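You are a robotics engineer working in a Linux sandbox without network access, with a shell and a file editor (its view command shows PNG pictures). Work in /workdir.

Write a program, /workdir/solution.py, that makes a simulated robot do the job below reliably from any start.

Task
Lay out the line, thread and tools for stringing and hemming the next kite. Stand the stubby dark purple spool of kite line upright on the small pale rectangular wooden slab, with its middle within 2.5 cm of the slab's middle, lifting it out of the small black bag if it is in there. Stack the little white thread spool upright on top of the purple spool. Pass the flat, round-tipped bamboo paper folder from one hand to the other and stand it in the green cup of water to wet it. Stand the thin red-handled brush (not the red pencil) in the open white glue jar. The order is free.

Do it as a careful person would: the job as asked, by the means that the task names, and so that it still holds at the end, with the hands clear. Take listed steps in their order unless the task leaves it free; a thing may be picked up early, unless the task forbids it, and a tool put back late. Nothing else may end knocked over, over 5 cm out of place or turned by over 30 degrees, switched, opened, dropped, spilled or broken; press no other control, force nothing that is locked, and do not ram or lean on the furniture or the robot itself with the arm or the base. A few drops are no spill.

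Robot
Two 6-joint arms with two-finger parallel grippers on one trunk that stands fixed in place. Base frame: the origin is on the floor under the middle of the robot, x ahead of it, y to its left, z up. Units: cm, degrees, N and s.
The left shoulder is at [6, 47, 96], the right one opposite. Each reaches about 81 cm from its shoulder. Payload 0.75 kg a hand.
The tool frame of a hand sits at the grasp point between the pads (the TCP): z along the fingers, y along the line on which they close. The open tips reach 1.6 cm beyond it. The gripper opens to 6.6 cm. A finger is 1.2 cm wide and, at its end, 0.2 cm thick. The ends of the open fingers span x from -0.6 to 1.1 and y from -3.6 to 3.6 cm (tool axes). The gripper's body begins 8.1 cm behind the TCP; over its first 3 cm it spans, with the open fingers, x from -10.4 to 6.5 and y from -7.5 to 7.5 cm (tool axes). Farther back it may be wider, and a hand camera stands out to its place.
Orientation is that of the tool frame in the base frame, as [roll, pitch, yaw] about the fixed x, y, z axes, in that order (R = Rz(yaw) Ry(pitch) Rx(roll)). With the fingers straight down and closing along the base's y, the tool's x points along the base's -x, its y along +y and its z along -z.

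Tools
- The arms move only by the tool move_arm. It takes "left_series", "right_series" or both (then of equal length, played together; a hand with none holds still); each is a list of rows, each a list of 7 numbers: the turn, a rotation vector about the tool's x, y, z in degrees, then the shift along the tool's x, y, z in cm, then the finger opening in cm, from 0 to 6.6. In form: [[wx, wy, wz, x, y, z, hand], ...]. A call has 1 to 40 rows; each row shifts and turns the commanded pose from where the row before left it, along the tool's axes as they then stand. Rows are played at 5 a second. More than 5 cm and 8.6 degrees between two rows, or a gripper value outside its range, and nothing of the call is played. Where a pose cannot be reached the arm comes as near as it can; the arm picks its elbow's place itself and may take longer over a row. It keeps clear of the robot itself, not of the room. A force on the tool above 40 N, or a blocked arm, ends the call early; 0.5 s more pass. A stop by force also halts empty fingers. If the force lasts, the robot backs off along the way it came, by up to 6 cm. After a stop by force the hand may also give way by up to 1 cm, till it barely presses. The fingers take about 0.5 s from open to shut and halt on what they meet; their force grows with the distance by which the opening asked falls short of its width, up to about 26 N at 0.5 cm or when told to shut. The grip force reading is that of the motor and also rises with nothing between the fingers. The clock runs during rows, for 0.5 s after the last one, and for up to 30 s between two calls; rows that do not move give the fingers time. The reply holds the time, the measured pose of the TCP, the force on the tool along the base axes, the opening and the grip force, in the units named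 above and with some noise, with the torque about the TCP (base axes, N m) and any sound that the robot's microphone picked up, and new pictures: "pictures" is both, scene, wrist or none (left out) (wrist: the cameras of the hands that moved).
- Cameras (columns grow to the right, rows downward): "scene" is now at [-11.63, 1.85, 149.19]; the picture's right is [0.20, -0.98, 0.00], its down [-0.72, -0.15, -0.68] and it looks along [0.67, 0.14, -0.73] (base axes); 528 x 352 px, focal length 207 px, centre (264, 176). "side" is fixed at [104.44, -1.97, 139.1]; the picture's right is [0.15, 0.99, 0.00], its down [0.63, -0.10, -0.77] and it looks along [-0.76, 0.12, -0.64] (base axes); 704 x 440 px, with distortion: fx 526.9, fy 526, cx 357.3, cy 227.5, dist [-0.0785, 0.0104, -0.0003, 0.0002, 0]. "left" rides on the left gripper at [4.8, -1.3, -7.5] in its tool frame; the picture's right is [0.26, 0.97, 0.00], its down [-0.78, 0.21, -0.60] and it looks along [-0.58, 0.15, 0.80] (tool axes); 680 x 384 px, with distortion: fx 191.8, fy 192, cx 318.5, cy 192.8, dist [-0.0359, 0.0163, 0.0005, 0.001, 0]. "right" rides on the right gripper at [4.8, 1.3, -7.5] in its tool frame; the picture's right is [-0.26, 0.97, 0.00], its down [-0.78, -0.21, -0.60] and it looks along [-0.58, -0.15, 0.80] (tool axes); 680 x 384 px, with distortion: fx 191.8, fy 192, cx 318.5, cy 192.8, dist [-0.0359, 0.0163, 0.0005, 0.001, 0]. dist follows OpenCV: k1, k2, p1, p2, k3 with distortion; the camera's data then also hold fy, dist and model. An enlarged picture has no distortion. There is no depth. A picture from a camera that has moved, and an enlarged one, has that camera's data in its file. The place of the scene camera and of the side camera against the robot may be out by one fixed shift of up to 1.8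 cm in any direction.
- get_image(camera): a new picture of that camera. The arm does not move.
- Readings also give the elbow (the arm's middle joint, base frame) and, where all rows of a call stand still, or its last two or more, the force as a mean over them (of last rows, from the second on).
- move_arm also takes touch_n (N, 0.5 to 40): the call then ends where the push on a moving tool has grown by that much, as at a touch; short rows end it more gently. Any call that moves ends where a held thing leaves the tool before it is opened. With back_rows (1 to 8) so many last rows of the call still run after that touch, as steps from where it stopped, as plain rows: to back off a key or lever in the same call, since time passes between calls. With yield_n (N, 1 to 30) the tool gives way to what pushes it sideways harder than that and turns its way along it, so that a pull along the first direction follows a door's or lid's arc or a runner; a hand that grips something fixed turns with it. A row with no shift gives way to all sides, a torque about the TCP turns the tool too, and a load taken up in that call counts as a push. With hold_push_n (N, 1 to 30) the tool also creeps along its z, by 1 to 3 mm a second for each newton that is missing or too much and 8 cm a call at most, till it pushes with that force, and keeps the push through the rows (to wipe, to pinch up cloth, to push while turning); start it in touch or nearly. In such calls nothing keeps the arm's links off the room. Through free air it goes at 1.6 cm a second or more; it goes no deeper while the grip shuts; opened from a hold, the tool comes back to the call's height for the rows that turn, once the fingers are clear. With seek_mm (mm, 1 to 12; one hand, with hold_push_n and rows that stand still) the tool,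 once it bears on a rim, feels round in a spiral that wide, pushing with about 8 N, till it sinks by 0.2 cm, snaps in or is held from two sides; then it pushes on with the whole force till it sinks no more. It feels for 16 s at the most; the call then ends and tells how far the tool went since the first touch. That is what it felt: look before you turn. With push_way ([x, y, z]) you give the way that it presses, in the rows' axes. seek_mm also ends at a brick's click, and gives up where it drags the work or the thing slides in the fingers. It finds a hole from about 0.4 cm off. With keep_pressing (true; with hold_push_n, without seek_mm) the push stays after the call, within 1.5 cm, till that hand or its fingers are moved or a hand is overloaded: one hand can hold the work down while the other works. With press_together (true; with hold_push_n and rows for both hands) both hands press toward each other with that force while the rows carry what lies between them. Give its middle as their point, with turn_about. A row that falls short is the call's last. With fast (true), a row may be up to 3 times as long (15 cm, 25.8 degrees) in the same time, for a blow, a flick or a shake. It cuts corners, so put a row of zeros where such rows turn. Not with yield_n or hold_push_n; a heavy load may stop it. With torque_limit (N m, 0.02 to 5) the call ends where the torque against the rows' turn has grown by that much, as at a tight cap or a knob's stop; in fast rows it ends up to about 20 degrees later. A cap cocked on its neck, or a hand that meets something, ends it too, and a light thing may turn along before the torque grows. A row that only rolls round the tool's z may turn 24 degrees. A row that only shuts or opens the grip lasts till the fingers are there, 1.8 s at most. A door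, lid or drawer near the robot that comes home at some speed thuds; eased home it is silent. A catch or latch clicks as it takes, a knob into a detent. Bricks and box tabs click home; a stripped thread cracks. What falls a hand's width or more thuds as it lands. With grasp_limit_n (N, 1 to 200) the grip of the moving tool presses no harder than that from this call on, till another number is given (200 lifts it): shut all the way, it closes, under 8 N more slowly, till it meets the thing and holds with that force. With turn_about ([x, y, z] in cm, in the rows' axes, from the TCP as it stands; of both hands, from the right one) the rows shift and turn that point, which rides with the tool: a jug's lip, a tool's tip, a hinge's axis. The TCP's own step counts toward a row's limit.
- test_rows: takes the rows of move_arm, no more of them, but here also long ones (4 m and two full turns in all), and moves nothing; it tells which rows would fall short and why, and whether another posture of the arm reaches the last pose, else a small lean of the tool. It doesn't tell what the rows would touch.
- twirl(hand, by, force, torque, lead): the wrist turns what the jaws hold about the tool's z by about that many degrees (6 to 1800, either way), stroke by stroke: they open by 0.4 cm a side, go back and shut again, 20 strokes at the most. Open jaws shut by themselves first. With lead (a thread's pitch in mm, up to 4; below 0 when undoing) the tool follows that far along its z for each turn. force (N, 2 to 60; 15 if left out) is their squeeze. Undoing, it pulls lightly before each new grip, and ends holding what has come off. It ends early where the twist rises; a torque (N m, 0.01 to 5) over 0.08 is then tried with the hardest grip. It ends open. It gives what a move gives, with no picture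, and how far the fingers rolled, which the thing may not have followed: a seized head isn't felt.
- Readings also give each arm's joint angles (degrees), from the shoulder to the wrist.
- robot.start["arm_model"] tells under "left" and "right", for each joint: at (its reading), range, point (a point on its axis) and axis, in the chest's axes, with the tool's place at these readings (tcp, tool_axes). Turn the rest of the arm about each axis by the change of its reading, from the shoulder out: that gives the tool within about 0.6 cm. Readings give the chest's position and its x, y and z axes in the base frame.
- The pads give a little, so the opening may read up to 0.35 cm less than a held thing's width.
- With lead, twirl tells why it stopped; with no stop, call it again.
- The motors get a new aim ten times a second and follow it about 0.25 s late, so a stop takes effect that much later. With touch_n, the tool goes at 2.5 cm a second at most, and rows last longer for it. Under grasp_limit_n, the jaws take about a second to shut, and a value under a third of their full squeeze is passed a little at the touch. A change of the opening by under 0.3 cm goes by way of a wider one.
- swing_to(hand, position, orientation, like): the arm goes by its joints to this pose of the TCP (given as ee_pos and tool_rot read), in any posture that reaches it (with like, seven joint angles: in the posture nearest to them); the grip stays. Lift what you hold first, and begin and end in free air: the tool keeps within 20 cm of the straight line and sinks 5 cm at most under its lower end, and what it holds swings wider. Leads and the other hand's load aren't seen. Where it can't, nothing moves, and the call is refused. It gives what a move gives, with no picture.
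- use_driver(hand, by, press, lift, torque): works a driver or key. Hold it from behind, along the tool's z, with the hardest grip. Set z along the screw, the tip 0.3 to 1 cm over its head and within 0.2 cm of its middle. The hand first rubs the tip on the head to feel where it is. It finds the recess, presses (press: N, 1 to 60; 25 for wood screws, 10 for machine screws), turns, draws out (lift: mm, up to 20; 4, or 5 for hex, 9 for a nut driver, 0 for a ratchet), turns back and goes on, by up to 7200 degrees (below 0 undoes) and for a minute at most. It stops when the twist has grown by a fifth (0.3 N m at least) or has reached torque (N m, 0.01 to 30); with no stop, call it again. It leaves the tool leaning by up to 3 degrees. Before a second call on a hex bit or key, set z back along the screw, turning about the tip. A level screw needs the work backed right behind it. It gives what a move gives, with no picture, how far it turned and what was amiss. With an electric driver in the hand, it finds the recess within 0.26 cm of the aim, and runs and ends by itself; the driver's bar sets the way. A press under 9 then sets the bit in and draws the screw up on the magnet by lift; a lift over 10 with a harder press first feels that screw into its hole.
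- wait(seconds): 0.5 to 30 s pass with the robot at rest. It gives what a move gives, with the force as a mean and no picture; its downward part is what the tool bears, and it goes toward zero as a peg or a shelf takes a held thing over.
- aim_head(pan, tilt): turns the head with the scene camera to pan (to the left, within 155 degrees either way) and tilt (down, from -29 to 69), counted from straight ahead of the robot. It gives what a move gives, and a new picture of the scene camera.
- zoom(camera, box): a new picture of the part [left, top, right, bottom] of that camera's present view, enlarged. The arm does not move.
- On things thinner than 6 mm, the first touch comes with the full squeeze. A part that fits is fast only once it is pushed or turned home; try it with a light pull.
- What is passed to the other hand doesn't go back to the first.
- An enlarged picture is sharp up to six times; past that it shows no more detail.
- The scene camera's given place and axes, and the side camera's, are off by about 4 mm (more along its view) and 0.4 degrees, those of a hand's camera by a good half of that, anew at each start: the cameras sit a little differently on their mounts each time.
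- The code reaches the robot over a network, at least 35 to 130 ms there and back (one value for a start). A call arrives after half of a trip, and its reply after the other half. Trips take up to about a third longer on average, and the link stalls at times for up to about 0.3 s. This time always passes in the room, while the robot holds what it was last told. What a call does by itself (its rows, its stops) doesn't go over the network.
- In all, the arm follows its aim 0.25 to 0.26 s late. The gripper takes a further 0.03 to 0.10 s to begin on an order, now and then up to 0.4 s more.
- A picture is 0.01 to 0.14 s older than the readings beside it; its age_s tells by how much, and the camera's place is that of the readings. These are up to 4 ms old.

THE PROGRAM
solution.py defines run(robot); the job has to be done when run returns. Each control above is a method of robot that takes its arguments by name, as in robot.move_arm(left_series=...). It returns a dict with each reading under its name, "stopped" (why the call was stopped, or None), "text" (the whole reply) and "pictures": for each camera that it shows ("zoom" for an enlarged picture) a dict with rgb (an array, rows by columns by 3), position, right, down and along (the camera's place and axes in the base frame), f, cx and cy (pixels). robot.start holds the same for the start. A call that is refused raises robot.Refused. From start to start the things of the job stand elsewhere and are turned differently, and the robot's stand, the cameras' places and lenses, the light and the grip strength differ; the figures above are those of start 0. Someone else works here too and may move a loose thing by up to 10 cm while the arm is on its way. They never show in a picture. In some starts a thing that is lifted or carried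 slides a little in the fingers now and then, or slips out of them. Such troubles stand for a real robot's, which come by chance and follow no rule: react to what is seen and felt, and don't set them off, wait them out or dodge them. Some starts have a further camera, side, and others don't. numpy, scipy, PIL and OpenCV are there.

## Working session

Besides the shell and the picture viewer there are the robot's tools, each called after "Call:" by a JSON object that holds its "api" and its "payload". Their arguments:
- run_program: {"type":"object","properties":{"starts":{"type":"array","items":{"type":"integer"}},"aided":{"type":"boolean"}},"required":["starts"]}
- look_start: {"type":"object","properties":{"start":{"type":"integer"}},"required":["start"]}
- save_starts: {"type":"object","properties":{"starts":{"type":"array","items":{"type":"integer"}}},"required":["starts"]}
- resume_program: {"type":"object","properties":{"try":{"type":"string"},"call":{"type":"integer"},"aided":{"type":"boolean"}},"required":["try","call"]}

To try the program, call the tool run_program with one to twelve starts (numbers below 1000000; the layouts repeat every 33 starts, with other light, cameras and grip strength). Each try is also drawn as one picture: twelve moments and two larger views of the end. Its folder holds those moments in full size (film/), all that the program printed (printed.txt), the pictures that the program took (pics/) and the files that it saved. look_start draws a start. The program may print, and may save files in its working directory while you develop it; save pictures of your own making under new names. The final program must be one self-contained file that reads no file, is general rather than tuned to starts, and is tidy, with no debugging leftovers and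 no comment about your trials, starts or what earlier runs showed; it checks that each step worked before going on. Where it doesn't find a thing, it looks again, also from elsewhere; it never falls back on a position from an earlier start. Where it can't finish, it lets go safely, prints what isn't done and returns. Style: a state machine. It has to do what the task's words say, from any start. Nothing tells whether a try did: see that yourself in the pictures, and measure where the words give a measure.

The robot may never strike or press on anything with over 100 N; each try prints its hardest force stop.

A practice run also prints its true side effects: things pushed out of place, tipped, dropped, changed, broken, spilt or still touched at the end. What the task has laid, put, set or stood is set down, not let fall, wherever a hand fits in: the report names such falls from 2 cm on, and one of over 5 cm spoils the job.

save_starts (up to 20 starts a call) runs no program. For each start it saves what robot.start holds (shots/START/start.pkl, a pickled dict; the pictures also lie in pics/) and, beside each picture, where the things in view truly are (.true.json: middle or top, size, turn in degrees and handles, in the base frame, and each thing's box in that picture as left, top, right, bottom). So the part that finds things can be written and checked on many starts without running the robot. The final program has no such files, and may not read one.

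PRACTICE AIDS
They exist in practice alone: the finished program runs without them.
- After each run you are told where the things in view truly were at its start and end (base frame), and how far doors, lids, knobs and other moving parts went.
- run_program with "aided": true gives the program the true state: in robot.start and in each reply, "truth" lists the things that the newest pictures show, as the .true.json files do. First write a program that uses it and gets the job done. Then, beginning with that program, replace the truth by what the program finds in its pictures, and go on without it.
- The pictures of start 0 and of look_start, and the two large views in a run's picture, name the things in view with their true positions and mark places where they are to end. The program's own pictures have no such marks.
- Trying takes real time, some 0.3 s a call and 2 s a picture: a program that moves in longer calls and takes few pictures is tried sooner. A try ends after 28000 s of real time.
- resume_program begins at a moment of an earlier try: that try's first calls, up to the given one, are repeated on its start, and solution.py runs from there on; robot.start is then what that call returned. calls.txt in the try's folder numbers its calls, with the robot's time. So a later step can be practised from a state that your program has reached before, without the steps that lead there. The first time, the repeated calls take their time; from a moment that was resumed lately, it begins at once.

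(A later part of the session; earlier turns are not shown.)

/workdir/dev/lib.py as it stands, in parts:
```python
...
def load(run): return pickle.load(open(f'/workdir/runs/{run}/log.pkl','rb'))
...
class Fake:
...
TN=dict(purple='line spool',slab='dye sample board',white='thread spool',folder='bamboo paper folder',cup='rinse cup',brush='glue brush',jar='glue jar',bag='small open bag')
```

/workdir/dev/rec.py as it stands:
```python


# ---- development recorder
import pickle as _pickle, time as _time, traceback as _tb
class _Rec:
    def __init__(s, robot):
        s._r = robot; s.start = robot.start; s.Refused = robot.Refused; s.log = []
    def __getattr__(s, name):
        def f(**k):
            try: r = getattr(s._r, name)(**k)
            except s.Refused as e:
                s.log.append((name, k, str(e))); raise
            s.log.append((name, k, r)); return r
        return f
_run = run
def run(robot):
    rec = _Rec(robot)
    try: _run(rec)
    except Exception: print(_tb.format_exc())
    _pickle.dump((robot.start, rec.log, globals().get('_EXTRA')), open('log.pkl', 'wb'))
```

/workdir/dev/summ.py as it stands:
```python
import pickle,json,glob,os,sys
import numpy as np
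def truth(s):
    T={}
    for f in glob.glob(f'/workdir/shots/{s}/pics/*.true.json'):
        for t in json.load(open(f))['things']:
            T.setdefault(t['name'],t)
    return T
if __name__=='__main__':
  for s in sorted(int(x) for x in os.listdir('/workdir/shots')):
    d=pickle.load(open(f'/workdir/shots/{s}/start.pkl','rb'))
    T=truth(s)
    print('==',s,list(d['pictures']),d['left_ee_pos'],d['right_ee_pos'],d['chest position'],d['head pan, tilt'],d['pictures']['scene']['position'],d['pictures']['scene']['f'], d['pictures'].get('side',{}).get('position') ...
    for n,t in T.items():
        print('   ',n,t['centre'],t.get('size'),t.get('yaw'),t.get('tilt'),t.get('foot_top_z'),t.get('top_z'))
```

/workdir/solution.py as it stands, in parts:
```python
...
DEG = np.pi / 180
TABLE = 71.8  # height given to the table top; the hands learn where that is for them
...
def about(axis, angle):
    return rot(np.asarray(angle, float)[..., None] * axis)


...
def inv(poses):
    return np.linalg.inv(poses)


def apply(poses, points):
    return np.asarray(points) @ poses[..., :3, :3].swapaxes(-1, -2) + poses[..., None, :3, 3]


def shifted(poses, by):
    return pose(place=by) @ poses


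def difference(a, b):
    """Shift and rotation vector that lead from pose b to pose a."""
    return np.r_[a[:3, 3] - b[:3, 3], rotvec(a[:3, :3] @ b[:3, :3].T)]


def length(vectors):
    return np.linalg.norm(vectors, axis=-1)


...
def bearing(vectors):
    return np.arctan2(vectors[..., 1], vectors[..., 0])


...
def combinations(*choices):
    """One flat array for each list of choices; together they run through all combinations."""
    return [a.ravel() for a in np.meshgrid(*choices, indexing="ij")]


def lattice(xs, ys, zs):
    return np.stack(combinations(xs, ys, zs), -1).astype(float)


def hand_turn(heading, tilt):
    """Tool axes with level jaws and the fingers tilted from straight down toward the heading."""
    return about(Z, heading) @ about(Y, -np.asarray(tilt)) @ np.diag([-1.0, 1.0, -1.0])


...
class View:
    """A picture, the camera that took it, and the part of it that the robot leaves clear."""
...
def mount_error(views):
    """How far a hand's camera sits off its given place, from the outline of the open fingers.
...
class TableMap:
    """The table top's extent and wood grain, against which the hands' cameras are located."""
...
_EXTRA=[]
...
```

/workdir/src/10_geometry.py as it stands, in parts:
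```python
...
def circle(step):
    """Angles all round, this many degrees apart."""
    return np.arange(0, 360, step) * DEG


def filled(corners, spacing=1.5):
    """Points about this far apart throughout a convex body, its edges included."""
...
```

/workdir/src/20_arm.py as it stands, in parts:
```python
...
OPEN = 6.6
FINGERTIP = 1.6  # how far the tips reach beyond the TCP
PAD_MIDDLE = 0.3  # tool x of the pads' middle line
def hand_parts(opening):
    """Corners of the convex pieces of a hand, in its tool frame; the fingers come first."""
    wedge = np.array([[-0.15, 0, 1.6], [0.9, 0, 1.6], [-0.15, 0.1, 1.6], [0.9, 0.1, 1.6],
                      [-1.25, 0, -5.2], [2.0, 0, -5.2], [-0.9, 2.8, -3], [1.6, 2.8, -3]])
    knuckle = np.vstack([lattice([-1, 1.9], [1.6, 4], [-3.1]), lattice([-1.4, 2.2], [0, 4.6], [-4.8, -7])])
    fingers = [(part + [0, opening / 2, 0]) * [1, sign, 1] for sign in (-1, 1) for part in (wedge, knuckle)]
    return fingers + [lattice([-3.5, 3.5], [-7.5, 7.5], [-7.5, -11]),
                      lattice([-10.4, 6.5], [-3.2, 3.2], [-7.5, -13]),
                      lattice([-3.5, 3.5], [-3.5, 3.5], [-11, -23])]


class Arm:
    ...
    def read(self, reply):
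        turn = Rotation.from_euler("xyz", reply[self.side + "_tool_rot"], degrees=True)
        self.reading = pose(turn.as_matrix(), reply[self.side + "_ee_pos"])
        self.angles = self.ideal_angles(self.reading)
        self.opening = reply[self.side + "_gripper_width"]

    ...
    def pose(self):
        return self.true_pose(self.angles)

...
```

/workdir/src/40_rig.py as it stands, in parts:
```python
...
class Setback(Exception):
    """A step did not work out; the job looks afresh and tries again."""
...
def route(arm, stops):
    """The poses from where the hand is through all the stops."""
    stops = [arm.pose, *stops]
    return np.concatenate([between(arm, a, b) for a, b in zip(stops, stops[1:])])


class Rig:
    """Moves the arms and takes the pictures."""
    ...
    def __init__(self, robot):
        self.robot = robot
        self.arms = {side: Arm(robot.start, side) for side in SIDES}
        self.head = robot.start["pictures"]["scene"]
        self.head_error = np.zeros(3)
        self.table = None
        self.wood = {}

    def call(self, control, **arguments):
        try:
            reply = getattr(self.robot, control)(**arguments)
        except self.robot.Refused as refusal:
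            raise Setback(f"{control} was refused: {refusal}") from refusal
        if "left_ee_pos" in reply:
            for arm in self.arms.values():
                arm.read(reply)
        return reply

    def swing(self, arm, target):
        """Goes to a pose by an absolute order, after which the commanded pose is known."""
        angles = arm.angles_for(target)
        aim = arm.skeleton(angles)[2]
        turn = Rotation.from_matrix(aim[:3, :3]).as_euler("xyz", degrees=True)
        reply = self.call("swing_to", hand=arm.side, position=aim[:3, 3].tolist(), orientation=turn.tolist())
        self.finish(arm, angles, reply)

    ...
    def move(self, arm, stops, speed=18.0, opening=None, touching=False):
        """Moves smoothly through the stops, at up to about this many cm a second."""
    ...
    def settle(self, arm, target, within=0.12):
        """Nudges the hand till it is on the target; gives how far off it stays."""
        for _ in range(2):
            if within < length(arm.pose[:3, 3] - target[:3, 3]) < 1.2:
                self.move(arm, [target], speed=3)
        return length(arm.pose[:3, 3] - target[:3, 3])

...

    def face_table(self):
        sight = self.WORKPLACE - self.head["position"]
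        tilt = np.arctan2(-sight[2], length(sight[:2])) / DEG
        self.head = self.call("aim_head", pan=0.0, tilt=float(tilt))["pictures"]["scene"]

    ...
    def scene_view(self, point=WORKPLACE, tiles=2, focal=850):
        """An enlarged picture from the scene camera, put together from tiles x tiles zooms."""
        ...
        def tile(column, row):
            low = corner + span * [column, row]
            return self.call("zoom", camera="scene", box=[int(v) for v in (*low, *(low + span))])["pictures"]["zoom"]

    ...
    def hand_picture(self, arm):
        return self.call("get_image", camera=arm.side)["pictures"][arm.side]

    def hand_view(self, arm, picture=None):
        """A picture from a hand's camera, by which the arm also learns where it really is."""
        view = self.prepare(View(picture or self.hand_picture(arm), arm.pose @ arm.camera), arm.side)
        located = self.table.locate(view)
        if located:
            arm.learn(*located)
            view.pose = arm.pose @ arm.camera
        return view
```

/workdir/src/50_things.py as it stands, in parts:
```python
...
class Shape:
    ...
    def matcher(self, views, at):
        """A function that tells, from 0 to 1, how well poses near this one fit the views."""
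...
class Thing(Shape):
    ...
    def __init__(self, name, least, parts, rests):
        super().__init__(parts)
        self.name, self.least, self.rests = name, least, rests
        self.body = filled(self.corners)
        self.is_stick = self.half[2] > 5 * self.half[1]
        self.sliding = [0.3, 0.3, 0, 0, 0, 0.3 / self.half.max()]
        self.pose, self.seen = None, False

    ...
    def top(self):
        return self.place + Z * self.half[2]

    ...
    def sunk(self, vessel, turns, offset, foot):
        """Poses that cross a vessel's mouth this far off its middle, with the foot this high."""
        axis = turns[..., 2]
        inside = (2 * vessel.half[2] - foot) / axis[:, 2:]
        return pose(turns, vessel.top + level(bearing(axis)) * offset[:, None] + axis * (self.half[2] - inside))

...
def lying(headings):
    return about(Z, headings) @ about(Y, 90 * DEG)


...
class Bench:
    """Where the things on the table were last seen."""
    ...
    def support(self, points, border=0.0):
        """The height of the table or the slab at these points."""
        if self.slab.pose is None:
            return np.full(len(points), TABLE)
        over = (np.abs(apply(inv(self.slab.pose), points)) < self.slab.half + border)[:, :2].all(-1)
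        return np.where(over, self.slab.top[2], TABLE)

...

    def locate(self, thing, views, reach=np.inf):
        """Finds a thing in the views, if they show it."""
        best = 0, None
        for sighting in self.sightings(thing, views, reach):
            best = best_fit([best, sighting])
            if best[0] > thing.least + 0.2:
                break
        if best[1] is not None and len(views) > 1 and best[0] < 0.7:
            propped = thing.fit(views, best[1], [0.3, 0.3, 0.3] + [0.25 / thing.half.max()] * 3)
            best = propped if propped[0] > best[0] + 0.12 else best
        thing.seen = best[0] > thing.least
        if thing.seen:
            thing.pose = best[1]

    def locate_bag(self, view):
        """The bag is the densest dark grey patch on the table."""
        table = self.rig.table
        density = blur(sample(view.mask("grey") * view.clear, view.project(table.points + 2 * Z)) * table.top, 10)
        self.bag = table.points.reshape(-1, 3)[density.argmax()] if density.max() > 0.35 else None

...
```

```bash
cd /workdir && python3 - <<'E'
p='src/20_arm.py';s=open(p).read()
s=s.replace("for sign in (-1, 1) for part in (wedge, knuckle)]","for part in (wedge, knuckle) for sign in (-1, 1)]")
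s=s.replace("in its tool frame; the fingers come first.","in its tool frame: two fingers, two knuckles, the body.")
open(p,'w').write(s)
p='src/50_things.py';s=open(p).read()
s=s.replace('''        self.is_stick =''','''        self.width = 2 * self.corners[self.corners[:, 2] > 0, 1].max()
        self.is_stick =''')
s=s.replace('''    def locate(self, thing, views, reach=np.inf):
        """Finds a thing in the views, if they show it."""''','''    def locate(self, thing, views, reach=np.inf, margin=0.0):
        """Finds a thing in the views; tells whether they show it."""''')
s=s.replace('''        thing.seen = best[0] > thing.least
        if thing.seen:
            thing.pose = best[1]
''','''        if best[0] > thing.least + margin:
            thing.pose = best[1]
        return best[0] > thing.least + margin

    def review(self, views, needed, held):
        """Finds the needed thing anew, and any other that has left its place; tells if one has."""
        moved = False
        for thing in self.things:
            if thing is held or not thing.seen or thing.is_stick and thing.stands:
                continue
            before = thing.pose
            if thing is needed:
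                if not self.locate(thing, views, reach=13):
                    raise Setback(f"the {thing.name} is no longer in sight")
            elif thing.matcher(views, before)(before, 0.15, credit=1) < thing.least - 0.05:
                self.locate(thing, views, reach=13, margin=0.12)
            moved |= length(thing.place - before[:3, 3]) > 0.8 or thing.pose[:3, 2] @ before[:3, 2] < 0.98
        return moved
''')
open(p,'w').write(s)
E
cat > src/60_plan.py <<'E'
# ---------------------------------------------------------------- planning

HOVER = 7.0  # how far above a grip the hand stops to look
RETREAT = 7.0  # how far a hand draws back from what it has let go


def gap_to(points, poses, corners):
    """For each pose of a convex body: about how far it stays from the nearest of the points."""
    faces = np.unique(ConvexHull(corners).equations.round(3), axis=0)
    heights = np.float32(faces @ inv(poses)).reshape(-1, 4) @ np.float32(np.c_[points, np.ones(len(points))].T)
    return heights.reshape(len(poses), len(faces), len(points)).max(1).min(1)


def room_for(corners, poses, obstacles):
    """The same, with the table as a further obstacle."""
    return np.minimum(gap_to(obstacles, poses, corners), apply(poses, corners)[..., 2].min(-1) - TABLE)


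def hand_room(poses, opening, obstacles):
    """The room around a hand. Only its fingers may come near things and down to the table."""
    parts = hand_parts(opening)
    return np.min([gap_to(obstacles, poses, part) for part in parts[:2]]
                  + [room_for(part, poses, obstacles) - 0.5 for part in parts[2:]], 0)


def effort(arm, poses, ways, opening, obstacles):
    """A cost for each tool pose, with its ways in and out; infinite where it can't be taken."""
    stations = [poses] + [shifted(poses, way) for way in ways]
    slack = np.min([arm.slack(station) for station in stations], 0)
    cost, fit = np.full(len(poses), np.inf), slack > 1.5
    room = np.min([hand_room(station[fit], opening, obstacles) for station in stations], 0)
    tilt = np.arccos(np.clip(-poses[fit, 2, 2], -1, 1))
    cost[fit] = np.where(room > 0.1, 6 / (slack[fit] + 3) + 0.5 / (np.abs(room) + 0.3) + 0.4 * tilt ** 2, np.inf)
    return cost


@dataclass
class Places:
    """Poses to which a thing may be brought, the ways back from them, and their own costs."""

    poses: np.ndarray
    ways: np.ndarray
    costs: np.ndarray


@dataclass
class Choice:
    """A tool pose, or a thing's pose with the way back from it, and what it costs."""

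    cost: float = np.inf
    pose: np.ndarray = None
    way: np.ndarray = None

    def __bool__(self):
        return bool(np.isfinite(self.cost))


class Planner:
    """Chooses grips, places and ways that are within reach and clear of everything else."""

    # The second hand takes the folder's square end, in line with it and by its flat faces.
    END_GRIPS = pose(about(Z, [90 * DEG, -90 * DEG]) @ about(X, 180 * DEG), 5.75 * Z) @ pose(place=-PAD_MIDDLE * X)

    def __init__(self, bench):
        self.bench = bench

    def by_bag(self, thing):
        return self.bench.bag is not None and length((thing.place - self.bench.bag)[:2]) < 10

    def pick_opening(self, thing):
        return thing.width + (1.1 if thing is self.bench.purple and self.by_bag(thing) else 1.7)

    @staticmethod
    def release_opening(thing):
        return min(OPEN, thing.width + 2.2)

    @staticmethod
    def way_out(thing, tools):
        """A stick is left by drawing straight back, a spool by rising."""
        return -RETREAT * tools[..., :3, 2] if thing.is_stick else RETREAT * Z

    def grips(self, arm, thing, holds):
        """Tool poses that take a thing at these places along its axis, and their costs."""
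        headings = circle(15) if thing.stands else bearing(thing.pose[:3, 2]) + circle(180)
        heading, tilt, hold = combinations(headings, np.arange(-40, 57, 8) * DEG, holds)
        turns, points = hand_turn(heading, tilt), apply(thing.pose, np.outer(hold, Z))
        under = np.minimum(1.3, points[:, 2] - self.bench.support(points, thing.width / 2 + 0.8))
        pads = PAD_MIDDLE * X + np.outer(FINGERTIP - (under - 0.55 * np.abs(np.sin(tilt))) / np.cos(tilt), Z)
        poses = pose(turns, points) @ pose(place=-pads)
        costs = effort(arm, poses, [HOVER * Z], self.pick_opening(thing), self.bench.obstacles(thing))
        costs += 0.4 * tilt ** 2 + 0.05 * np.abs(hold - holds[0])
        if thing.stands and self.by_bag(thing):
            outward = (thing.place - self.bench.bag)[:2]
            costs += 2.5 * (turns[:, :2, 1] @ outward / max(length(outward), 2.5)) ** 2
        return poses, costs

    def goals(self, thing, target):
        """Where a thing may end: a stick slightly aslant in its vessel, a spool upright on top."""
        if thing.is_stick:
            toward, lean, spin = combinations(circle(30), [11 * DEG, 19 * DEG], circle(30))
            turns = about(Z, toward) @ about(Y, lean) @ about(Z, spin + toward / 2)
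            offset = np.maximum(0, 8 * np.tan(lean) - 1.7)
            return Places(thing.sunk(target, turns, offset, 0.9), turns[..., 2] * (2 * target.half[2] + 1.5),
                          offset * (0.3 if target is self.bench.jar else -0.2))
        yaw, flip = combinations(circle(15), circle(180))
        poses = pose(about(Z, yaw) @ about(X, flip), target.top + Z * (thing.half[2] + 0.05))
        return Places(poses, np.tile(4 * Z, (len(poses), 1)), np.zeros(len(poses)))

    def spare_places(self, arm, thing):
        """Free places on the table, from which a lying thing is easy to stand up."""
        points, obstacles = self.bench.rig.table.roomy, self.bench.obstacles(thing)
        index, veer, spin = combinations(np.arange(0, len(points), len(points) // 40 + 1), circle(45), circle(180))
        reach = points[index] - arm.shoulder
        upright = thing.stands and not thing.is_stick
        turns = about(Z, veer) @ about(X, spin) if upright else lying(bearing(-reach) + veer) @ about(Z, spin)
        poses = pose(turns, points[index] + Z * (thing.half[2 if upright else 0] + 0.1))
        room = gap_to(obstacles, poses, lattice(*np.outer(thing.half, [-1, 1])))
        costs = np.abs(length(reach[:, :2]) - 52) / 8 + (0 if upright else 3 * (1 - np.cos(veer)))
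        return Places(poses, np.tile(4 * Z, (len(poses), 1)), np.where(room > 2.5, costs, np.inf))

    def meetings(self, giver, taker):
        """Where the folder may be held out for the other hand to take it."""
        folder, obstacles = self.bench.folder, self.bench.obstacles(self.bench.folder)
        x, y, z, veer, slope, spin = combinations([-5, 2, 9], [-12, -3, 6], [9, 13, 19], [-25 * DEG, 0, 25 * DEG],
                                                  [35 * DEG, 50 * DEG], circle(180))
        turns = about(Z, bearing(taker.shoulder - giver.shoulder) + veer) @ about(Y, 90 * DEG - slope) @ about(Z, spin)
        poses = pose(turns, np.c_[self.bench.rig.table.roomy[:, 0].min() + 12 + x, y, TABLE + z])
        costs = np.min([self.taking_effort(taker, poses @ grip) for grip in self.END_GRIPS], 0) + 0.05 * z
        room = room_for(lattice(*np.outer(folder.half, [-1, 1])), poses, obstacles)
        standing = np.array([thing.place for thing in self.bench.things[1:] if thing.seen and thing.stands])
        costs += 3 / (length((poses[:, None, :3, 3] - standing)[..., :2]).min(1) + 1)
        return Places(poses, np.zeros((len(poses), 3)), np.where(room > 2, costs, np.inf))

    def taking_effort(self, taker, tools):
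        return effort(taker, tools, [-RETREAT * tools[:, :3, 2]], OPEN, self.bench.obstacles(self.bench.folder))

    def room_between_hands(self, tool):
        """How far a hand that holds the folder so, in its frame, stays from the taking hand."""
        points = np.vstack([filled(part, 2) for part in hand_parts(self.release_opening(self.bench.folder))])
        return np.min([hand_room(inv(tool) @ grip, 4, points) for grip in self.END_GRIPS], 0)

    def placing(self, arm, thing, grip, places):
        """The best of the places for a thing that sits in the tool frame at `grip`."""
        usable = np.flatnonzero(np.isfinite(places.costs))
        tools, ways = places.poses[usable] @ inv(grip), places.ways[usable]
        if not len(usable):
            return Choice()
        costs = places.costs[usable] + effort(arm, tools, [ways, self.way_out(thing, tools)],
                                              self.release_opening(thing), self.bench.obstacles(thing))
        return Choice(costs.min(), places.poses[usable][costs.argmin()], ways[costs.argmin()])

    def picking(self, arm, thing, holds, places, to_pass=False):
        """The best grip by which a thing can be both taken and brought to one of the places."""
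        poses, costs = self.grips(arm, thing, holds)
        if to_pass:
            room = self.room_between_hands(inv(thing.pose) @ poses)
            costs += np.where(room > 1.5, 2 / np.maximum(room, 1.5), np.inf)
        best = Choice()
        for i in np.argsort(costs):
            if costs[i] + places.costs.min() + 0.4 >= best.cost:
                break
            cost = costs[i] + self.placing(arm, thing, inv(poses[i]) @ thing.pose, places).cost
            if cost < best.cost:
                best = Choice(cost, poses[i])
        return best

    def way(self, arm, target, opening, load=None, grip=None):
        """Stops on the lowest way to a target that keeps the hand and its load well clear."""
        obstacles, start, ways = self.bench.obstacles(load), arm.pose, []
        for height in np.arange(min(start[2, 3], target[2, 3]), max(start[2, 3], target[2, 3], 98) + 6, 3):
            stops = [shifted(end, Z * (height - end[2, 3])) for end in (start, target) if end[2, 3] < height] + [target]
            poses = route(arm, stops)
            room = hand_room(poses, opening, obstacles)
            room = np.minimum(room, poses[:, 2, 3] - FINGERTIP - TABLE)
            if load:
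                room = np.minimum(room, room_for(lattice(*np.outer(load.half, [-1, 1])), poses @ grip, obstacles))
            from_ends = np.minimum(*[length((poses - end)[:, :2, 3]) + length((poses - end)[:, :3, :3]).sum(1) * 4
                                     for end in (start, target)])
            lack = np.max(np.minimum(2.5, min(room[0], room[-1]) - 0.3 + from_ends) - room)
            ways.append((max(lack, 0) + 0.3 * max(0, -arm.slack(poses).min()), stops))
            if ways[-1][0] == 0:
                break
        return min(ways, key=lambda entry: entry[0])[1]


E
cat > src/70_job.py <<'E'
# ---------------------------------------------------------------- the job

class State(Enum):
    START = auto()
    SURVEY = auto()
    SEARCH = auto()
    CHOOSE = auto()
    PICK = auto()
    PASS = auto()
    PLACE = auto()
    SET_ASIDE = auto()
    RECOVER = auto()
    FINISH = auto()


@dataclass
class Step:
    """One thing that is to stand on or in another."""

    thing: Thing
    target: Thing
    wording: str
    holds: tuple  # where along its axis it may be held for that, the best place first
    tries: int = 0

    def holds_good(self):
        thing, target = self.thing, self.target
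        if not (thing.seen and target.seen and thing.stands):
            return False
        off = thing.place - target.top
        if thing.is_stick:
            return length(off[:2]) < target.half[0] + 0.5 and off[2] < 2
        return length(off[:2]) < min(2, target.half[0] / 2) and abs(off[2] - thing.half[2]) < 0.7


class Worker:
    """The state machine. Each state is a method of the same name that returns the next state."""

    MOST_TRIES, MOST_SETBACKS, MOST_STATES = 6, 14, 150
    PARK = {"left": pose(hand_turn(-75 * DEG, 20 * DEG), [38, 42, 100]),
            "right": pose(hand_turn(70 * DEG, 20 * DEG), [42, -37, 100])}
    LOOKOUTS = {"left": pose(hand_turn([-110 * DEG, 0], [0, -5 * DEG]), [[46, 24, 96], [40, 12, 95]]),
                "right": pose(hand_turn([0, 60 * DEG], [-5 * DEG, 5 * DEG]), [[38, -8, 94], [54, -18, 94]])}

    def __init__(self, robot):
        self.rig = Rig(robot)
        self.arms = list(self.rig.arms.values())
        self.bench = bench = Bench(self.rig)
        self.planner = Planner(bench)
        self.steps = [Step(bench.folder, bench.cup, "passing the paper folder and standing it in the cup", (5, 4, 6)),
                      Step(bench.purple, bench.slab, "standing the purple spool on the slab", (0.5,)),
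                      Step(bench.brush, bench.jar, "standing the brush in the glue jar", (4, 2.5, 5.5, 7)),
                      Step(bench.white, bench.purple, "stacking the white spool on the purple one", (0.5,))]
        self.step = self.arm = self.grasp = self.carry = None  # the step in hand, and how it is to go
        self.grip = None  # the pose of the held thing in the tool frame of self.arm
        self.giver = None  # the arm that has passed the folder on
        self.searched = False
        self.setbacks = 0

    def work(self):
        state = State.START
        for _ in range(self.MOST_STATES):
            try:
                state = getattr(self, state.name.lower())()
            except Setback as setback:
                print(f"Setback: {setback}")
                self.setbacks += 1
                state = State.RECOVER if self.setbacks < self.MOST_SETBACKS else State.FINISH
            if state is State.FINISH:
                break
        self.finish()

    # ---- states

    def start(self):
        """Clears the view, maps the table and lets each hand find itself on that map."""
        rig, slab = self.rig, self.bench.slab
        for arm in self.arms:
            rig.swing(arm, self.PARK[arm.side])
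        view = rig.map_table()
        if self.bench.locate(slab, [view]):
            sight = view.pose[:3, 3] - slab.place
            _, by_size = slab.fit([view], slab.pose, [0.1, 0.1, 3, 0, 0, 0], pose(np.c_[X, Y, sight / sight[2]]), 0.1)
            rig.lower_head(view, by_size[2, 3] - slab.place[2] + 0.2)
        for arm in self.arms:
            rig.find_mount(arm)
        self.survey()
        return State.SEARCH

    def survey(self):
        """Finds everything afresh, with the hands out of the way."""
        for arm in self.arms:
            self.park(arm)
        hands = [self.rig.hand_view(arm) for arm in self.arms]
        views = [self.rig.scene_view(), *hands]
        for thing in self.bench.things:
            thing.seen = self.bench.locate(thing, views)
        self.bench.locate_bag(views[0])
        self.searched = False
        return State.CHOOSE

    def search(self):
        """Looks down on the table from several places, for whatever has not been seen."""
        self.searched = True
        for arm in self.arms:
            for lookout in self.LOOKOUTS[arm.side]:
                self.go(arm, lookout, OPEN)
                view = self.rig.hand_view(arm)
                for thing in self.bench.things:
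                    thing.seen = thing.seen or self.bench.locate(thing, [view])
        return State.CHOOSE

    def choose(self):
        """Takes up the first open step for which there is a way."""
        steps = [step for step in self.open_steps() if step.tries < self.MOST_TRIES]
        if not self.searched and not all(step.thing.seen and step.target.seen for step in steps):
            return State.SEARCH
        waiting = [step.thing for step in self.open_steps()]
        steps = [step for step in steps if step.thing.seen and step.target.seen and step.target not in waiting]
        for options in (self.direct_options, self.detour_options):
            for step in steps:
                grasp, arm, carry = min(options(step), key=lambda option: option[0].cost)
                if grasp:
                    self.step, self.arm, self.carry = step, arm, carry
                    self.grasp = inv(step.thing.pose) @ grasp.pose
                    return State.PICK
        return State.FINISH

    def pick(self):
        """Comes down on the thing in stages, looking at each, then grips and lifts it."""
        rig, arm, thing = self.rig, self.arm, self.step.thing
        opening = self.planner.pick_opening(thing)
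        self.go(arm, shifted(thing.pose @ self.grasp, HOVER * Z), OPEN)
        if self.look(arm, thing):
            return State.CHOOSE
        lowest = apply(thing.pose @ self.grasp, hand_parts(opening)[0])[:, 2].min()
        clear = apply(thing.pose, thing.corners)[:, 2].max() - lowest + 1.2
        rig.move(arm, [shifted(thing.pose @ self.grasp, clear * Z)], 8, opening)
        if self.look(arm, thing):
            return State.CHOOSE
        self.step.tries += 1
        grasp = thing.pose @ self.grasp
        rig.move(arm, [shifted(grasp, (clear - 0.9) * Z), grasp], 4, touching=thing.is_stick)
        rig.grip(arm, thing.width, 0, 0)
        if not max(0.12, thing.width - 0.9) < arm.opening < thing.width + 0.4:
            raise Setback(f"the fingers missed the {thing.name}")
        self.grip = inv(arm.pose) @ thing.pose
        rig.move(arm, [shifted(arm.pose, (clear + 2) * Z)], 6)
        return self.carry

    def pass_(self):
        pass

    def hand_over(self):
        """Holds the folder out; the other hand takes its free end, and the first lets go."""
        rig, planner, giver, folder = self.rig, self.planner, self.arm, self.bench.folder
        taker = self.other(giver)
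        self.look(giver)
        meeting = planner.placing(giver, folder, self.grip, planner.meetings(giver, taker))
        if not meeting or planner.room_between_hands(inv(self.grip)[None])[0] < 0.7:
            return State.SET_ASIDE
        self.go(giver, meeting.pose @ inv(self.grip))
        end = planner.END_GRIPS[planner.taking_effort(taker, meeting.pose @ planner.END_GRIPS).argmin()]

        def before_end(distance):
            return giver.pose @ self.grip @ end @ pose(place=-distance * Z)

        rig.move(taker, planner.way(taker, before_end(RETREAT + 6), OPEN) + [before_end(RETREAT)], opening=OPEN)
        self.look(taker)
        rig.move(taker, [before_end(4.5)], 8, 4)
        self.look(taker)
        rig.move(taker, [before_end(3.8), before_end(0)], 5)
        rig.settle(taker, before_end(0), 0.2)
        rig.grip(taker, 1.5, 0, 0)
        if not 0.2 < taker.opening < 1.3:
            raise Setback("the other hand missed the paper folder")
        self.grip = inv(taker.pose) @ giver.pose @ self.grip
        self.arm, self.giver, self.carry = taker, giver, State.PLACE
        self.let_go(giver)
        return State.PLACE

    def place(self):
        """Brings the thing over its target, lowers it while the target stays put, and lets go."""
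        rig, arm, thing, target = self.rig, self.arm, self.step.thing, self.step.target
        goal = self.planner.placing(arm, thing, self.grip, self.planner.goals(thing, target))
        if not goal:
            return State.SET_ASIDE
        planned = target.place

        def tool(share):
            return shifted(goal.pose, target.place - planned + share * goal.way) @ inv(self.grip)

        self.go(arm, tool(1))
        if self.look(arm, target) or length(difference(tool(1), arm.pose) * [1, 1, 1, 8, 8, 8]) > 1.8:
            return State.PLACE
        rig.move(arm, [tool(0.85), tool(0.6 if thing.is_stick else 0.25)], 5)
        if self.look(arm, refit=not thing.is_stick):
            rig.move(arm, [shifted(arm.pose, 0.5 * goal.way)], 8)
            return State.PLACE
        rig.move(arm, [tool(0)], 4 if thing.is_stick else 2.5, touching=True)
        self.let_go(arm)
        return State.SURVEY

    def set_aside(self):
        """Puts the held thing down on a free part of the table."""
        arm, thing = self.arm, self.step.thing
        spot = self.planner.placing(arm, thing, self.grip, self.planner.spare_places(arm, thing))
        tool = (spot.pose if spot else thing.pose) @ inv(self.grip)
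        tool = shifted(tool, Z * max(0, TABLE - apply(tool, np.vstack(hand_parts(thing.width)))[:, 2].min()))
        self.go(arm, shifted(tool, 4 * Z))
        self.rig.move(arm, [tool], 3, touching=True)
        self.let_go(arm)
        return State.SURVEY

    def recover(self):
        """Frees the empty hands, and carries on with what is still held."""
        if self.rig.table is None:
            return State.START
        if self.grip is not None:
            self.rig.grip(self.arm, 0, 0)
            if self.arm.opening < 0.12:
                self.grip = None
        for arm in sorted(self.arms, key=self.holds):
            if not self.holds(arm) and arm.jaws < OPEN:
                self.let_go(arm)
            elif not arm.aim_known:
                self.rig.move(arm, [shifted(arm.pose, 3 * Z)], 6)
            if not arm.aim_known:
                self.rig.swing(arm, arm.pose)
        if self.grip is None:
            return State.SURVEY
        self.step.tries += 1
        return self.carry if self.step.tries < self.MOST_TRIES else State.SET_ASIDE

    def finish(self):
        """Leaves the hands empty and clear, and says what is not done."""
        try:
            if self.grip is not None:
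                self.set_aside()
            for arm in self.arms:
                self.park(arm)
        except Setback as setback:
            print(f"Could not clear the hands: {setback}")
        for step in self.open_steps():
            print(f"Not done: {step.wording}")
        if not self.open_steps():
            print("All done.")

    # ---- what the states share

    def open_steps(self):
        return [step for step in self.steps
                if not step.holds_good() or step.thing is self.bench.folder and not self.giver]

    def other(self, arm):
        return self.arms[1 - self.arms.index(arm)]

    def holds(self, arm):
        return arm is self.arm and self.grip is not None

    def arms_for(self, thing):
        """A folder that has been passed on stays with the second hand."""
        return [self.other(self.giver)] if thing is self.bench.folder and self.giver else self.arms

    def direct_options(self, step):
        """Ways to do a step in one go, each as (grasp, arm, the state after the pick)."""
        planner, thing, holds = self.planner, step.thing, step.holds
        if thing is self.bench.folder and not self.giver:
            taker, giver = sorted(self.arms, key=lambda arm: length(arm.shoulder - step.target.place))
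            meetings = planner.meetings(giver, taker)
            return [(planner.picking(giver, thing, (-2, -1, -3, 0, -4, -5), meetings, True), giver, State.HAND_OVER)]
        if not thing.is_stick and not thing.stands:
            holds = (0,)
        elif thing is self.bench.purple and planner.by_bag(thing):
            holds = (1.6,)
        goals = planner.goals(thing, step.target)
        return [(planner.picking(arm, thing, holds, goals), arm, State.PLACE) for arm in self.arms_for(thing)]

    def detour_options(self, step):
        """Ways to lay a thing elsewhere, from where its step may be done."""
        planner, thing = self.planner, step.thing
        holds = (0, -2, 2, -4, 4, 6) if thing.is_stick else (0.5,)
        return [(planner.picking(arm, thing, holds, planner.spare_places(arm, thing)), arm, State.SET_ASIDE)
                for arm in self.arms_for(thing)]

    def park(self, arm):
        if length((arm.pose - self.PARK[arm.side])[:3, 3]) > 7 or arm.jaws < OPEN:
            self.rig.move(arm, self.planner.way(arm, self.PARK[arm.side], OPEN), opening=OPEN)

    def go(self, arm, target, opening=None):
        """Takes a hand to a pose by a clear way, once the other is parked."""
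        self.park(self.other(arm))
        if self.holds(arm):
            self.rig.move(arm, self.planner.way(arm, target, arm.opening, self.step.thing, self.grip), 13)
        else:
            self.rig.move(arm, self.planner.way(arm, target, OPEN), opening=opening)

    def look(self, arm, needed=None, refit=True):
        """Looks from a hand and from the head; tells whether anything has been moved."""
        middle = arm.pose[:3, 3] if needed is None else (arm.pose[:3, 3] + needed.place) / 2
        hand = self.rig.hand_view(arm)
        views = [self.rig.scene_view(middle, tiles=1, focal=1000), hand]
        if self.grip is not None:
            if self.arm.opening < 0.12:
                raise Setback(f"the {self.step.thing.name} has slipped out")
            if refit:
                self.refit_grip(views)
        return self.bench.review(views, needed, None if self.grip is None else self.step.thing)

    def refit_grip(self, views):
        """Sees how the held thing has slid or swivelled between the fingers."""
        thing, tool = self.step.thing, self.arm.pose
        pads = tool @ pose(place=[PAD_MIDDLE, 0, 1])
        best = 0, None
        for swivel in (0, -20, 20, -40, 40):
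            guess = pads @ pose(about(Y, swivel * DEG)) @ inv(pads) @ tool @ self.grip
            match, at = thing.fit(views, guess, [0.4, 0.15, 0.4, 0.02, 0.1, 0.02], pads, 0.3)
            best = best_fit([best, (match - 0.1 * bool(swivel), at)])
            if best[0] > 0.5:
                break
        if best[0] > 0.3:
            self.grip = inv(tool) @ best[1]

    def let_go(self, arm):
        """Opens the fingers gently and draws the hand clear."""
        thing = self.step.thing
        if self.holds(arm):
            thing.pose, self.grip = arm.pose @ self.grip, None
        wide = max(arm.opening, self.planner.release_opening(thing))
        self.rig.grip(arm, min(arm.opening + 0.7, wide), wide)
        self.rig.move(arm, [shifted(arm.pose, self.planner.way_out(thing, arm.pose))], 8)


def run(robot):
    Worker(robot).work()
E
python3 - <<'E'
p='/workdir/src/70_job.py';s=open(p).read()
s=s.replace("    PASS = auto()","    HAND_OVER = auto()").replace("    def pass_(self):\n        pass\n\n","")
open(p,'w').write(s)
p='/workdir/src/40_rig.py';s=open(p).read()
s=s.replace('''    def face_table(self):
''','''    def map_table(self):
        """Turns the head to the table and maps that; gives the view from which it did."""
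''').replace('''["pictures"]["scene"]

    def prepare''','''["pictures"]["scene"]
        view = self.scene_view()
        self.table = TableMap(view)
        return self.prepare(view, "scene")

    def lower_head(self, view, by):
        """Corrects the scene camera's height above the table, which sets the map's scale."""
        self.head_error = by * Z
        view.pose = shifted(view.pose, -by * Z)
        self.table = TableMap(view)

    def find_mount(self, arm):
        pictures = self.hand_picture(arm), self.robot.start["pictures"][arm.side]
        arm.camera = shifted(arm.camera, mount_error([View(picture, arm.camera) for picture in pictures]))

    def prepare''')
s=s.replace("def hand_view(self, arm, picture=None):","def hand_view(self, arm):").replace("picture or self.hand_picture(arm)","self.hand_picture(arm)")
open(p,'w').write(s)
E
cat > dev/trace.py <<'E'


# ---- development trace
import time as _time
_TR = [open('trace.txt', 'w', buffering=1)]
_N = [0]; _LAST = [0]; _EXTRA = []
np.set_printoptions(precision=2, suppress=True, linewidth=200, floatmode='fixed')
def _t(*a): print('%3d' % _N[0], *a, file=_TR[0])
def _wrap(cls, name, before=None, after=None):
    f = getattr(cls, name)
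    def g(self, *a, **k):
        m = before(self, *a, **k) if before else None
        r = f(self, *a, **k)
        if after: after(self, r, m, *a, **k)
        return r
    setattr(cls, name, g)
def _count(self, *a, **k): _N[0] += 1
def _called(self, r, m, c, **k):
    if r.get('stopped'): _t('STOP', r['stopped'])
    for l in r.get('text', '').split('\n'):
        if 'sound' in l.lower() or 'heard' in l.lower(): _t('SOUND', l[:150])
_wrap(Rig, 'call', _count, _called)
for _s in State: _wrap(Worker, _s.name.lower(), lambda self, n=_s.name: _t('==', n, self.step and self.step.thing.name, self.arm and self.arm.side, 'cpu %.0f' % _time.process_time()))
_bf = best_fit
def best_fit(f):
    r = _bf(f); _LAST[0] = r[0]; return r
def _desc(P): return '%s ax%s' % (P[:3, 3], P[:3, 2])
_wrap(Bench, 'locate', lambda self, th, *a, **k: th.pose, lambda self, r, m, th, views, *a, **k: (
    _t('  loc', th.name, r, '%.2f' % _LAST[0], _desc(th.pose) if r else '', 'd%.2f' % length(th.place - m[:3, 3]) if r and m is not None else ''),
    _EXTRA.append(('loc', _N[0], th.name, th.pose, _LAST[0]))))
_wrap(Worker, 'refit_grip', lambda self, v: self.grip, lambda self, r, m, v: (
    _t('  refit %.2f' % _LAST[0], difference(self.grip, m) * [1, 1, 1, 57, 57, 57], 'w', self.arm.opening),
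    _EXTRA.append(('loc', _N[0], self.step.thing.name, self.arm.pose @ self.grip, _LAST[0]))))
_wrap(Arm, 'learn', lambda self, *a: self.pose, lambda self, r, m, c, cov: _t('  learn', self.side, difference(self.pose, m) * [1, 1, 1, 57, 57, 57], 'res %.2f sd %.2f' % (length(difference(c @ inv(self.camera), self.pose)[:3]), np.sqrt(np.trace(cov[:3, :3])))))
def _ht(P): return 'tilt %.0f head %.0f' % (np.arccos(-P[2, 2]) / DEG, bearing(-P[:3, 0] + P[:3, 2] * 0) / DEG)
_wrap(Rig, 'move', None, lambda self, r, m, arm, stops, *a, **k: _t('  move', arm.side, len(stops), stops[-1][:3, 3], _ht(stops[-1]), 'err', difference(arm.pose, stops[-1])[:3], 'slack %.0f' % arm.slack(arm.pose)))
_wrap(Rig, 'grip', None, lambda self, r, m, arm, *o: _t('  grip', arm.side, arm.opening))
_wrap(Planner, 'picking', None, lambda self, r, m, arm, th, *a: _t('  plan', th.name, arm.side, '%.2f' % r.cost, (_ht(r.pose) + ' hold %.1f' % (inv(th.pose) @ r.pose)[2, 3]) if r else ''))
_wrap(Bench, 'locate_bag', None, lambda self, *a: _t('  bag', self.bag))
def _viewed(self, v, m, *a, **k): _EXTRA.append(('view', _N[0], v.pose, np.packbits(v.clear > .5), v.wood, v.rgb.shape))
_wrap(Rig, 'hand_view', None, _viewed); _wrap(Rig, 'scene_view', None, _viewed)
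_print = print
def print(*a, **k):
    _print(*a, **k)
    if 'file' not in k: _t('PRINT', *a)
E
cat > build.sh <<'E'
#!/bin/sh
cd /workdir
if [ "$1" = final ]; then cat src/*.py > solution.py; else cat src/*.py dev/trace.py dev/rec.py > solution.py; fi
python3 -m py_compile solution.py && rm -rf __pycache__ && wc -l solution.py
E
chmod +x build.sh; ./build.sh
cat > dev/tplan.py <<'E'
exec(open('/workdir/dev/lib.py').read())
from summ import truth
def setup(s):
    start=pickle.load(open(f'/workdir/shots/{s}/start.pkl','rb'));T=truth(s);W=Worker(Fake(start,[]));B=W.bench
    for n,th in zip(['slab','cup','jar','purple','white','folder','brush'],B.things):
        t=T.get(TN[n])
        if not t: continue
        y=t['yaw']*DEG;th.seen=True
        th.pose=pose(lying(y+np.pi) if th.is_stick or t['tilt']>45 else about(Z,y),t['centre'])
    if 'small open bag' in T: B.bag=np.r_[T['small open bag']['centre'][:2],TABLE]
    class Tb:pass
    x0=min(th.place[0] for th in B.things if th.seen)-5
    W.rig.table=Tb();W.rig.table.roomy=lattice(np.arange(x0+3,x0+35,.4),np.arange(-22,55,.4),[TABLE])
    return W
def ht(P): return 't%2.0f'%(np.arccos(-P[2,2])/DEG*np.sign(-P[2,0]+1e-6))
if __name__=='__main__':
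  for s in range(33):
    W=setup(s);o=[];t=time.time()
    for st in W.steps:
        if not(st.thing.seen and st.target.seen): o.append('?');continue
        g,arm,c=min(W.direct_options(st),key=lambda o:o[0].cost)
        if not g: o.append(st.thing.name[:3]+' NONE');continue
        grip=inv(g.pose)@st.thing.pose
        if c is State.HAND_OVER: arm=W.other(arm);grip=inv(Planner.END_GRIPS[0])
        p=W.planner.placing(arm,st.thing,grip,W.planner.goals(st.thing,st.target))
        o.append('%s %s %.1f %s>%s'%(st.thing.name[:3],arm.side[0],g.cost,ht(g.pose),ht(p.pose@inv(grip)) if p else 'NONE'));st.thing.pose=p.pose
    print(s,'%.0fs'%(time.time()-t),' | '.join(o))
E
python3 dev/tplan.py
```

```text
1555 solution.py
0 2s pap NONE | pur r 1.8 t24>t24 | bru l 1.8 t 0>t-79 | whi l 1.2 t24>t24
1 1s pap NONE | pur r 0.7 t 8>t 8 | bru l 1.3 t16>t-63 | whi r 0.8 t-8>t-8
2 2s pap NONE | pur r 1.0 t-16>t-16 | bru l 1.3 t16>t-63 | whi r 1.0 t 8>t 8
3 3s pap NONE | pur r 0.8 t 0>t 0 | bru l 1.9 t 0>t79 | whi r 0.8 t 8>t 8
4 1s pap NONE | pur r 0.7 t 0>t 0 | bru l 2.0 tnan>t-79 | whi r 1.0 t-8>t-8
5 2s pap NONE | pur r 0.9 t-16>t-16 | bru l 1.4 t-24>t57 | whi r 0.9 t-8>t-8
6 2s pap NONE | pur r 0.9 t16>t16 | bru l 2.2 t 0>t-79 | whi r 0.8 t-8>t-8
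7 2s pap NONE | pur r 2.1 t40>t40 | bru l 2.6 t-8>t-87 | whi r 1.1 t24>t24
8 2s pap NONE | pur r 1.0 t16>t16 | bru l 1.5 t-16>t63 | whi l 1.1 t-16>t-16
9 1s pap NONE | pur r 1.0 t-8>t-8 | bru l 1.5 t 0>t-79 | whi r 0.9 t-8>t-8
10 2s pap NONE | pur r 0.8 t 8>t 8 | bru l 1.4 t-32>t47 | whi r 0.9 t-8>t-8
11 1s pap NONE | pur r 0.9 t16>t16 | bru l 1.3 t32>t-49 | whi r 1.1 t-16>t-16
12 2s pap NONE | pur r 0.9 t 8>t 8 | bru l 1.8 t16>t-63 | whi r 0.8 t 0>t 0
13 1s pap NONE | pur r 0.8 t 8>t 8 | bru NONE | whi l 1.1 t16>t16
14 2s pap NONE | pur r 2.0 t-32>t58 | bru l 2.0 t32>t-47 | whi l 1.1 t-24>t-24
15 1s pap NONE | pur r 0.7 t-8>t-8 | bru l 2.0 t 0>t-80 | whi r 1.0 t-16>t-16
16 1s pap NONE | pur r 1.0 t-16>t-16 | bru l 2.0 t16>t-63 | whi r 1.0 t 8>t 8
17 1s pap NONE | pur r 0.8 t 8>t 8 | bru l 2.0 t 8>t-71 | whi r 0.9 t-8>t-8
18 0s pap NONE | pur r 0.7 t 8>t 8 | bru l 2.3 t-8>t-87 | whi r 1.3 t24>t24
19 1s pap NONE | pur r 0.8 t-16>t-16 | bru l 2.3 t-8>t-87 | whi r 0.9 t 0>t 0
20 1s pap NONE | pur r 0.7 t-8>t-8 | bru l 3.1 t24>t103 | whi r 1.0 t-8>t-8
21 1s pap NONE | pur r 0.8 t 8>t 8 | bru l 1.7 t 8>t-71 | whi r 0.9 t-8>t-8
22 2s pap NONE | pur r 0.7 t 8>t 8 | bru l 2.1 t 8>t-71 | whi r 0.8 t-8>t-8
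23 1s pap NONE | pur r 0.8 t-8>t-8 | bru l 2.4 t32>t-47 | whi l 1.1 t-16>t-16
24 2s pap NONE | pur r 0.7 t 0>t 0 | bru l 1.3 t32>t-47 | whi r 0.8 t 8>t 8
25 1s pap NONE | pur r 0.7 t 8>t 8 | bru l 2.6 t-8>t-87 | whi r 0.9 t-8>t-8
26 2s pap NONE | pur r 0.9 t-16>t-16 | bru l 2.2 t 0>t-79 | whi r 0.9 t-8>t-8
27 1s pap NONE | pur r 0.9 t-16>t-16 | bru l 1.3 t16>t-63 | whi r 0.9 t-8>t-8
28 1s pap NONE | pur r 0.7 t 0>t 0 | bru l 1.3 t16>t-63 | whi r 1.1 t-16>t-16
29 1s pap NONE | pur r 0.7 t 8>t 8 | bru l 1.6 t 0>t-80 | whi r 1.0 t-8>t-8
30 2s pap NONE | pur r 1.1 t-16>t-16 | bru l 1.8 t 8>t-71 | whi r 1.0 t-8>t-8
31 2s pap NONE | pur r 0.9 t 8>t 8 | bru l 2.2 tnan>t-79 | whi r 1.0 t-16>t-16
32 1s pap NONE | pur r 0.8 t-8>t-8 | bru l 1.3 t40>t-41 | whi r 0.9 t 0>t 0/workdir/dev/tplan.py:15: RuntimeWarning: invalid value encountered in arccos
  def ht(P): return 't%2.0f'%(np.arccos(-P[2,2])/DEG*np.sign(-P[2,0]+1e-6))
```

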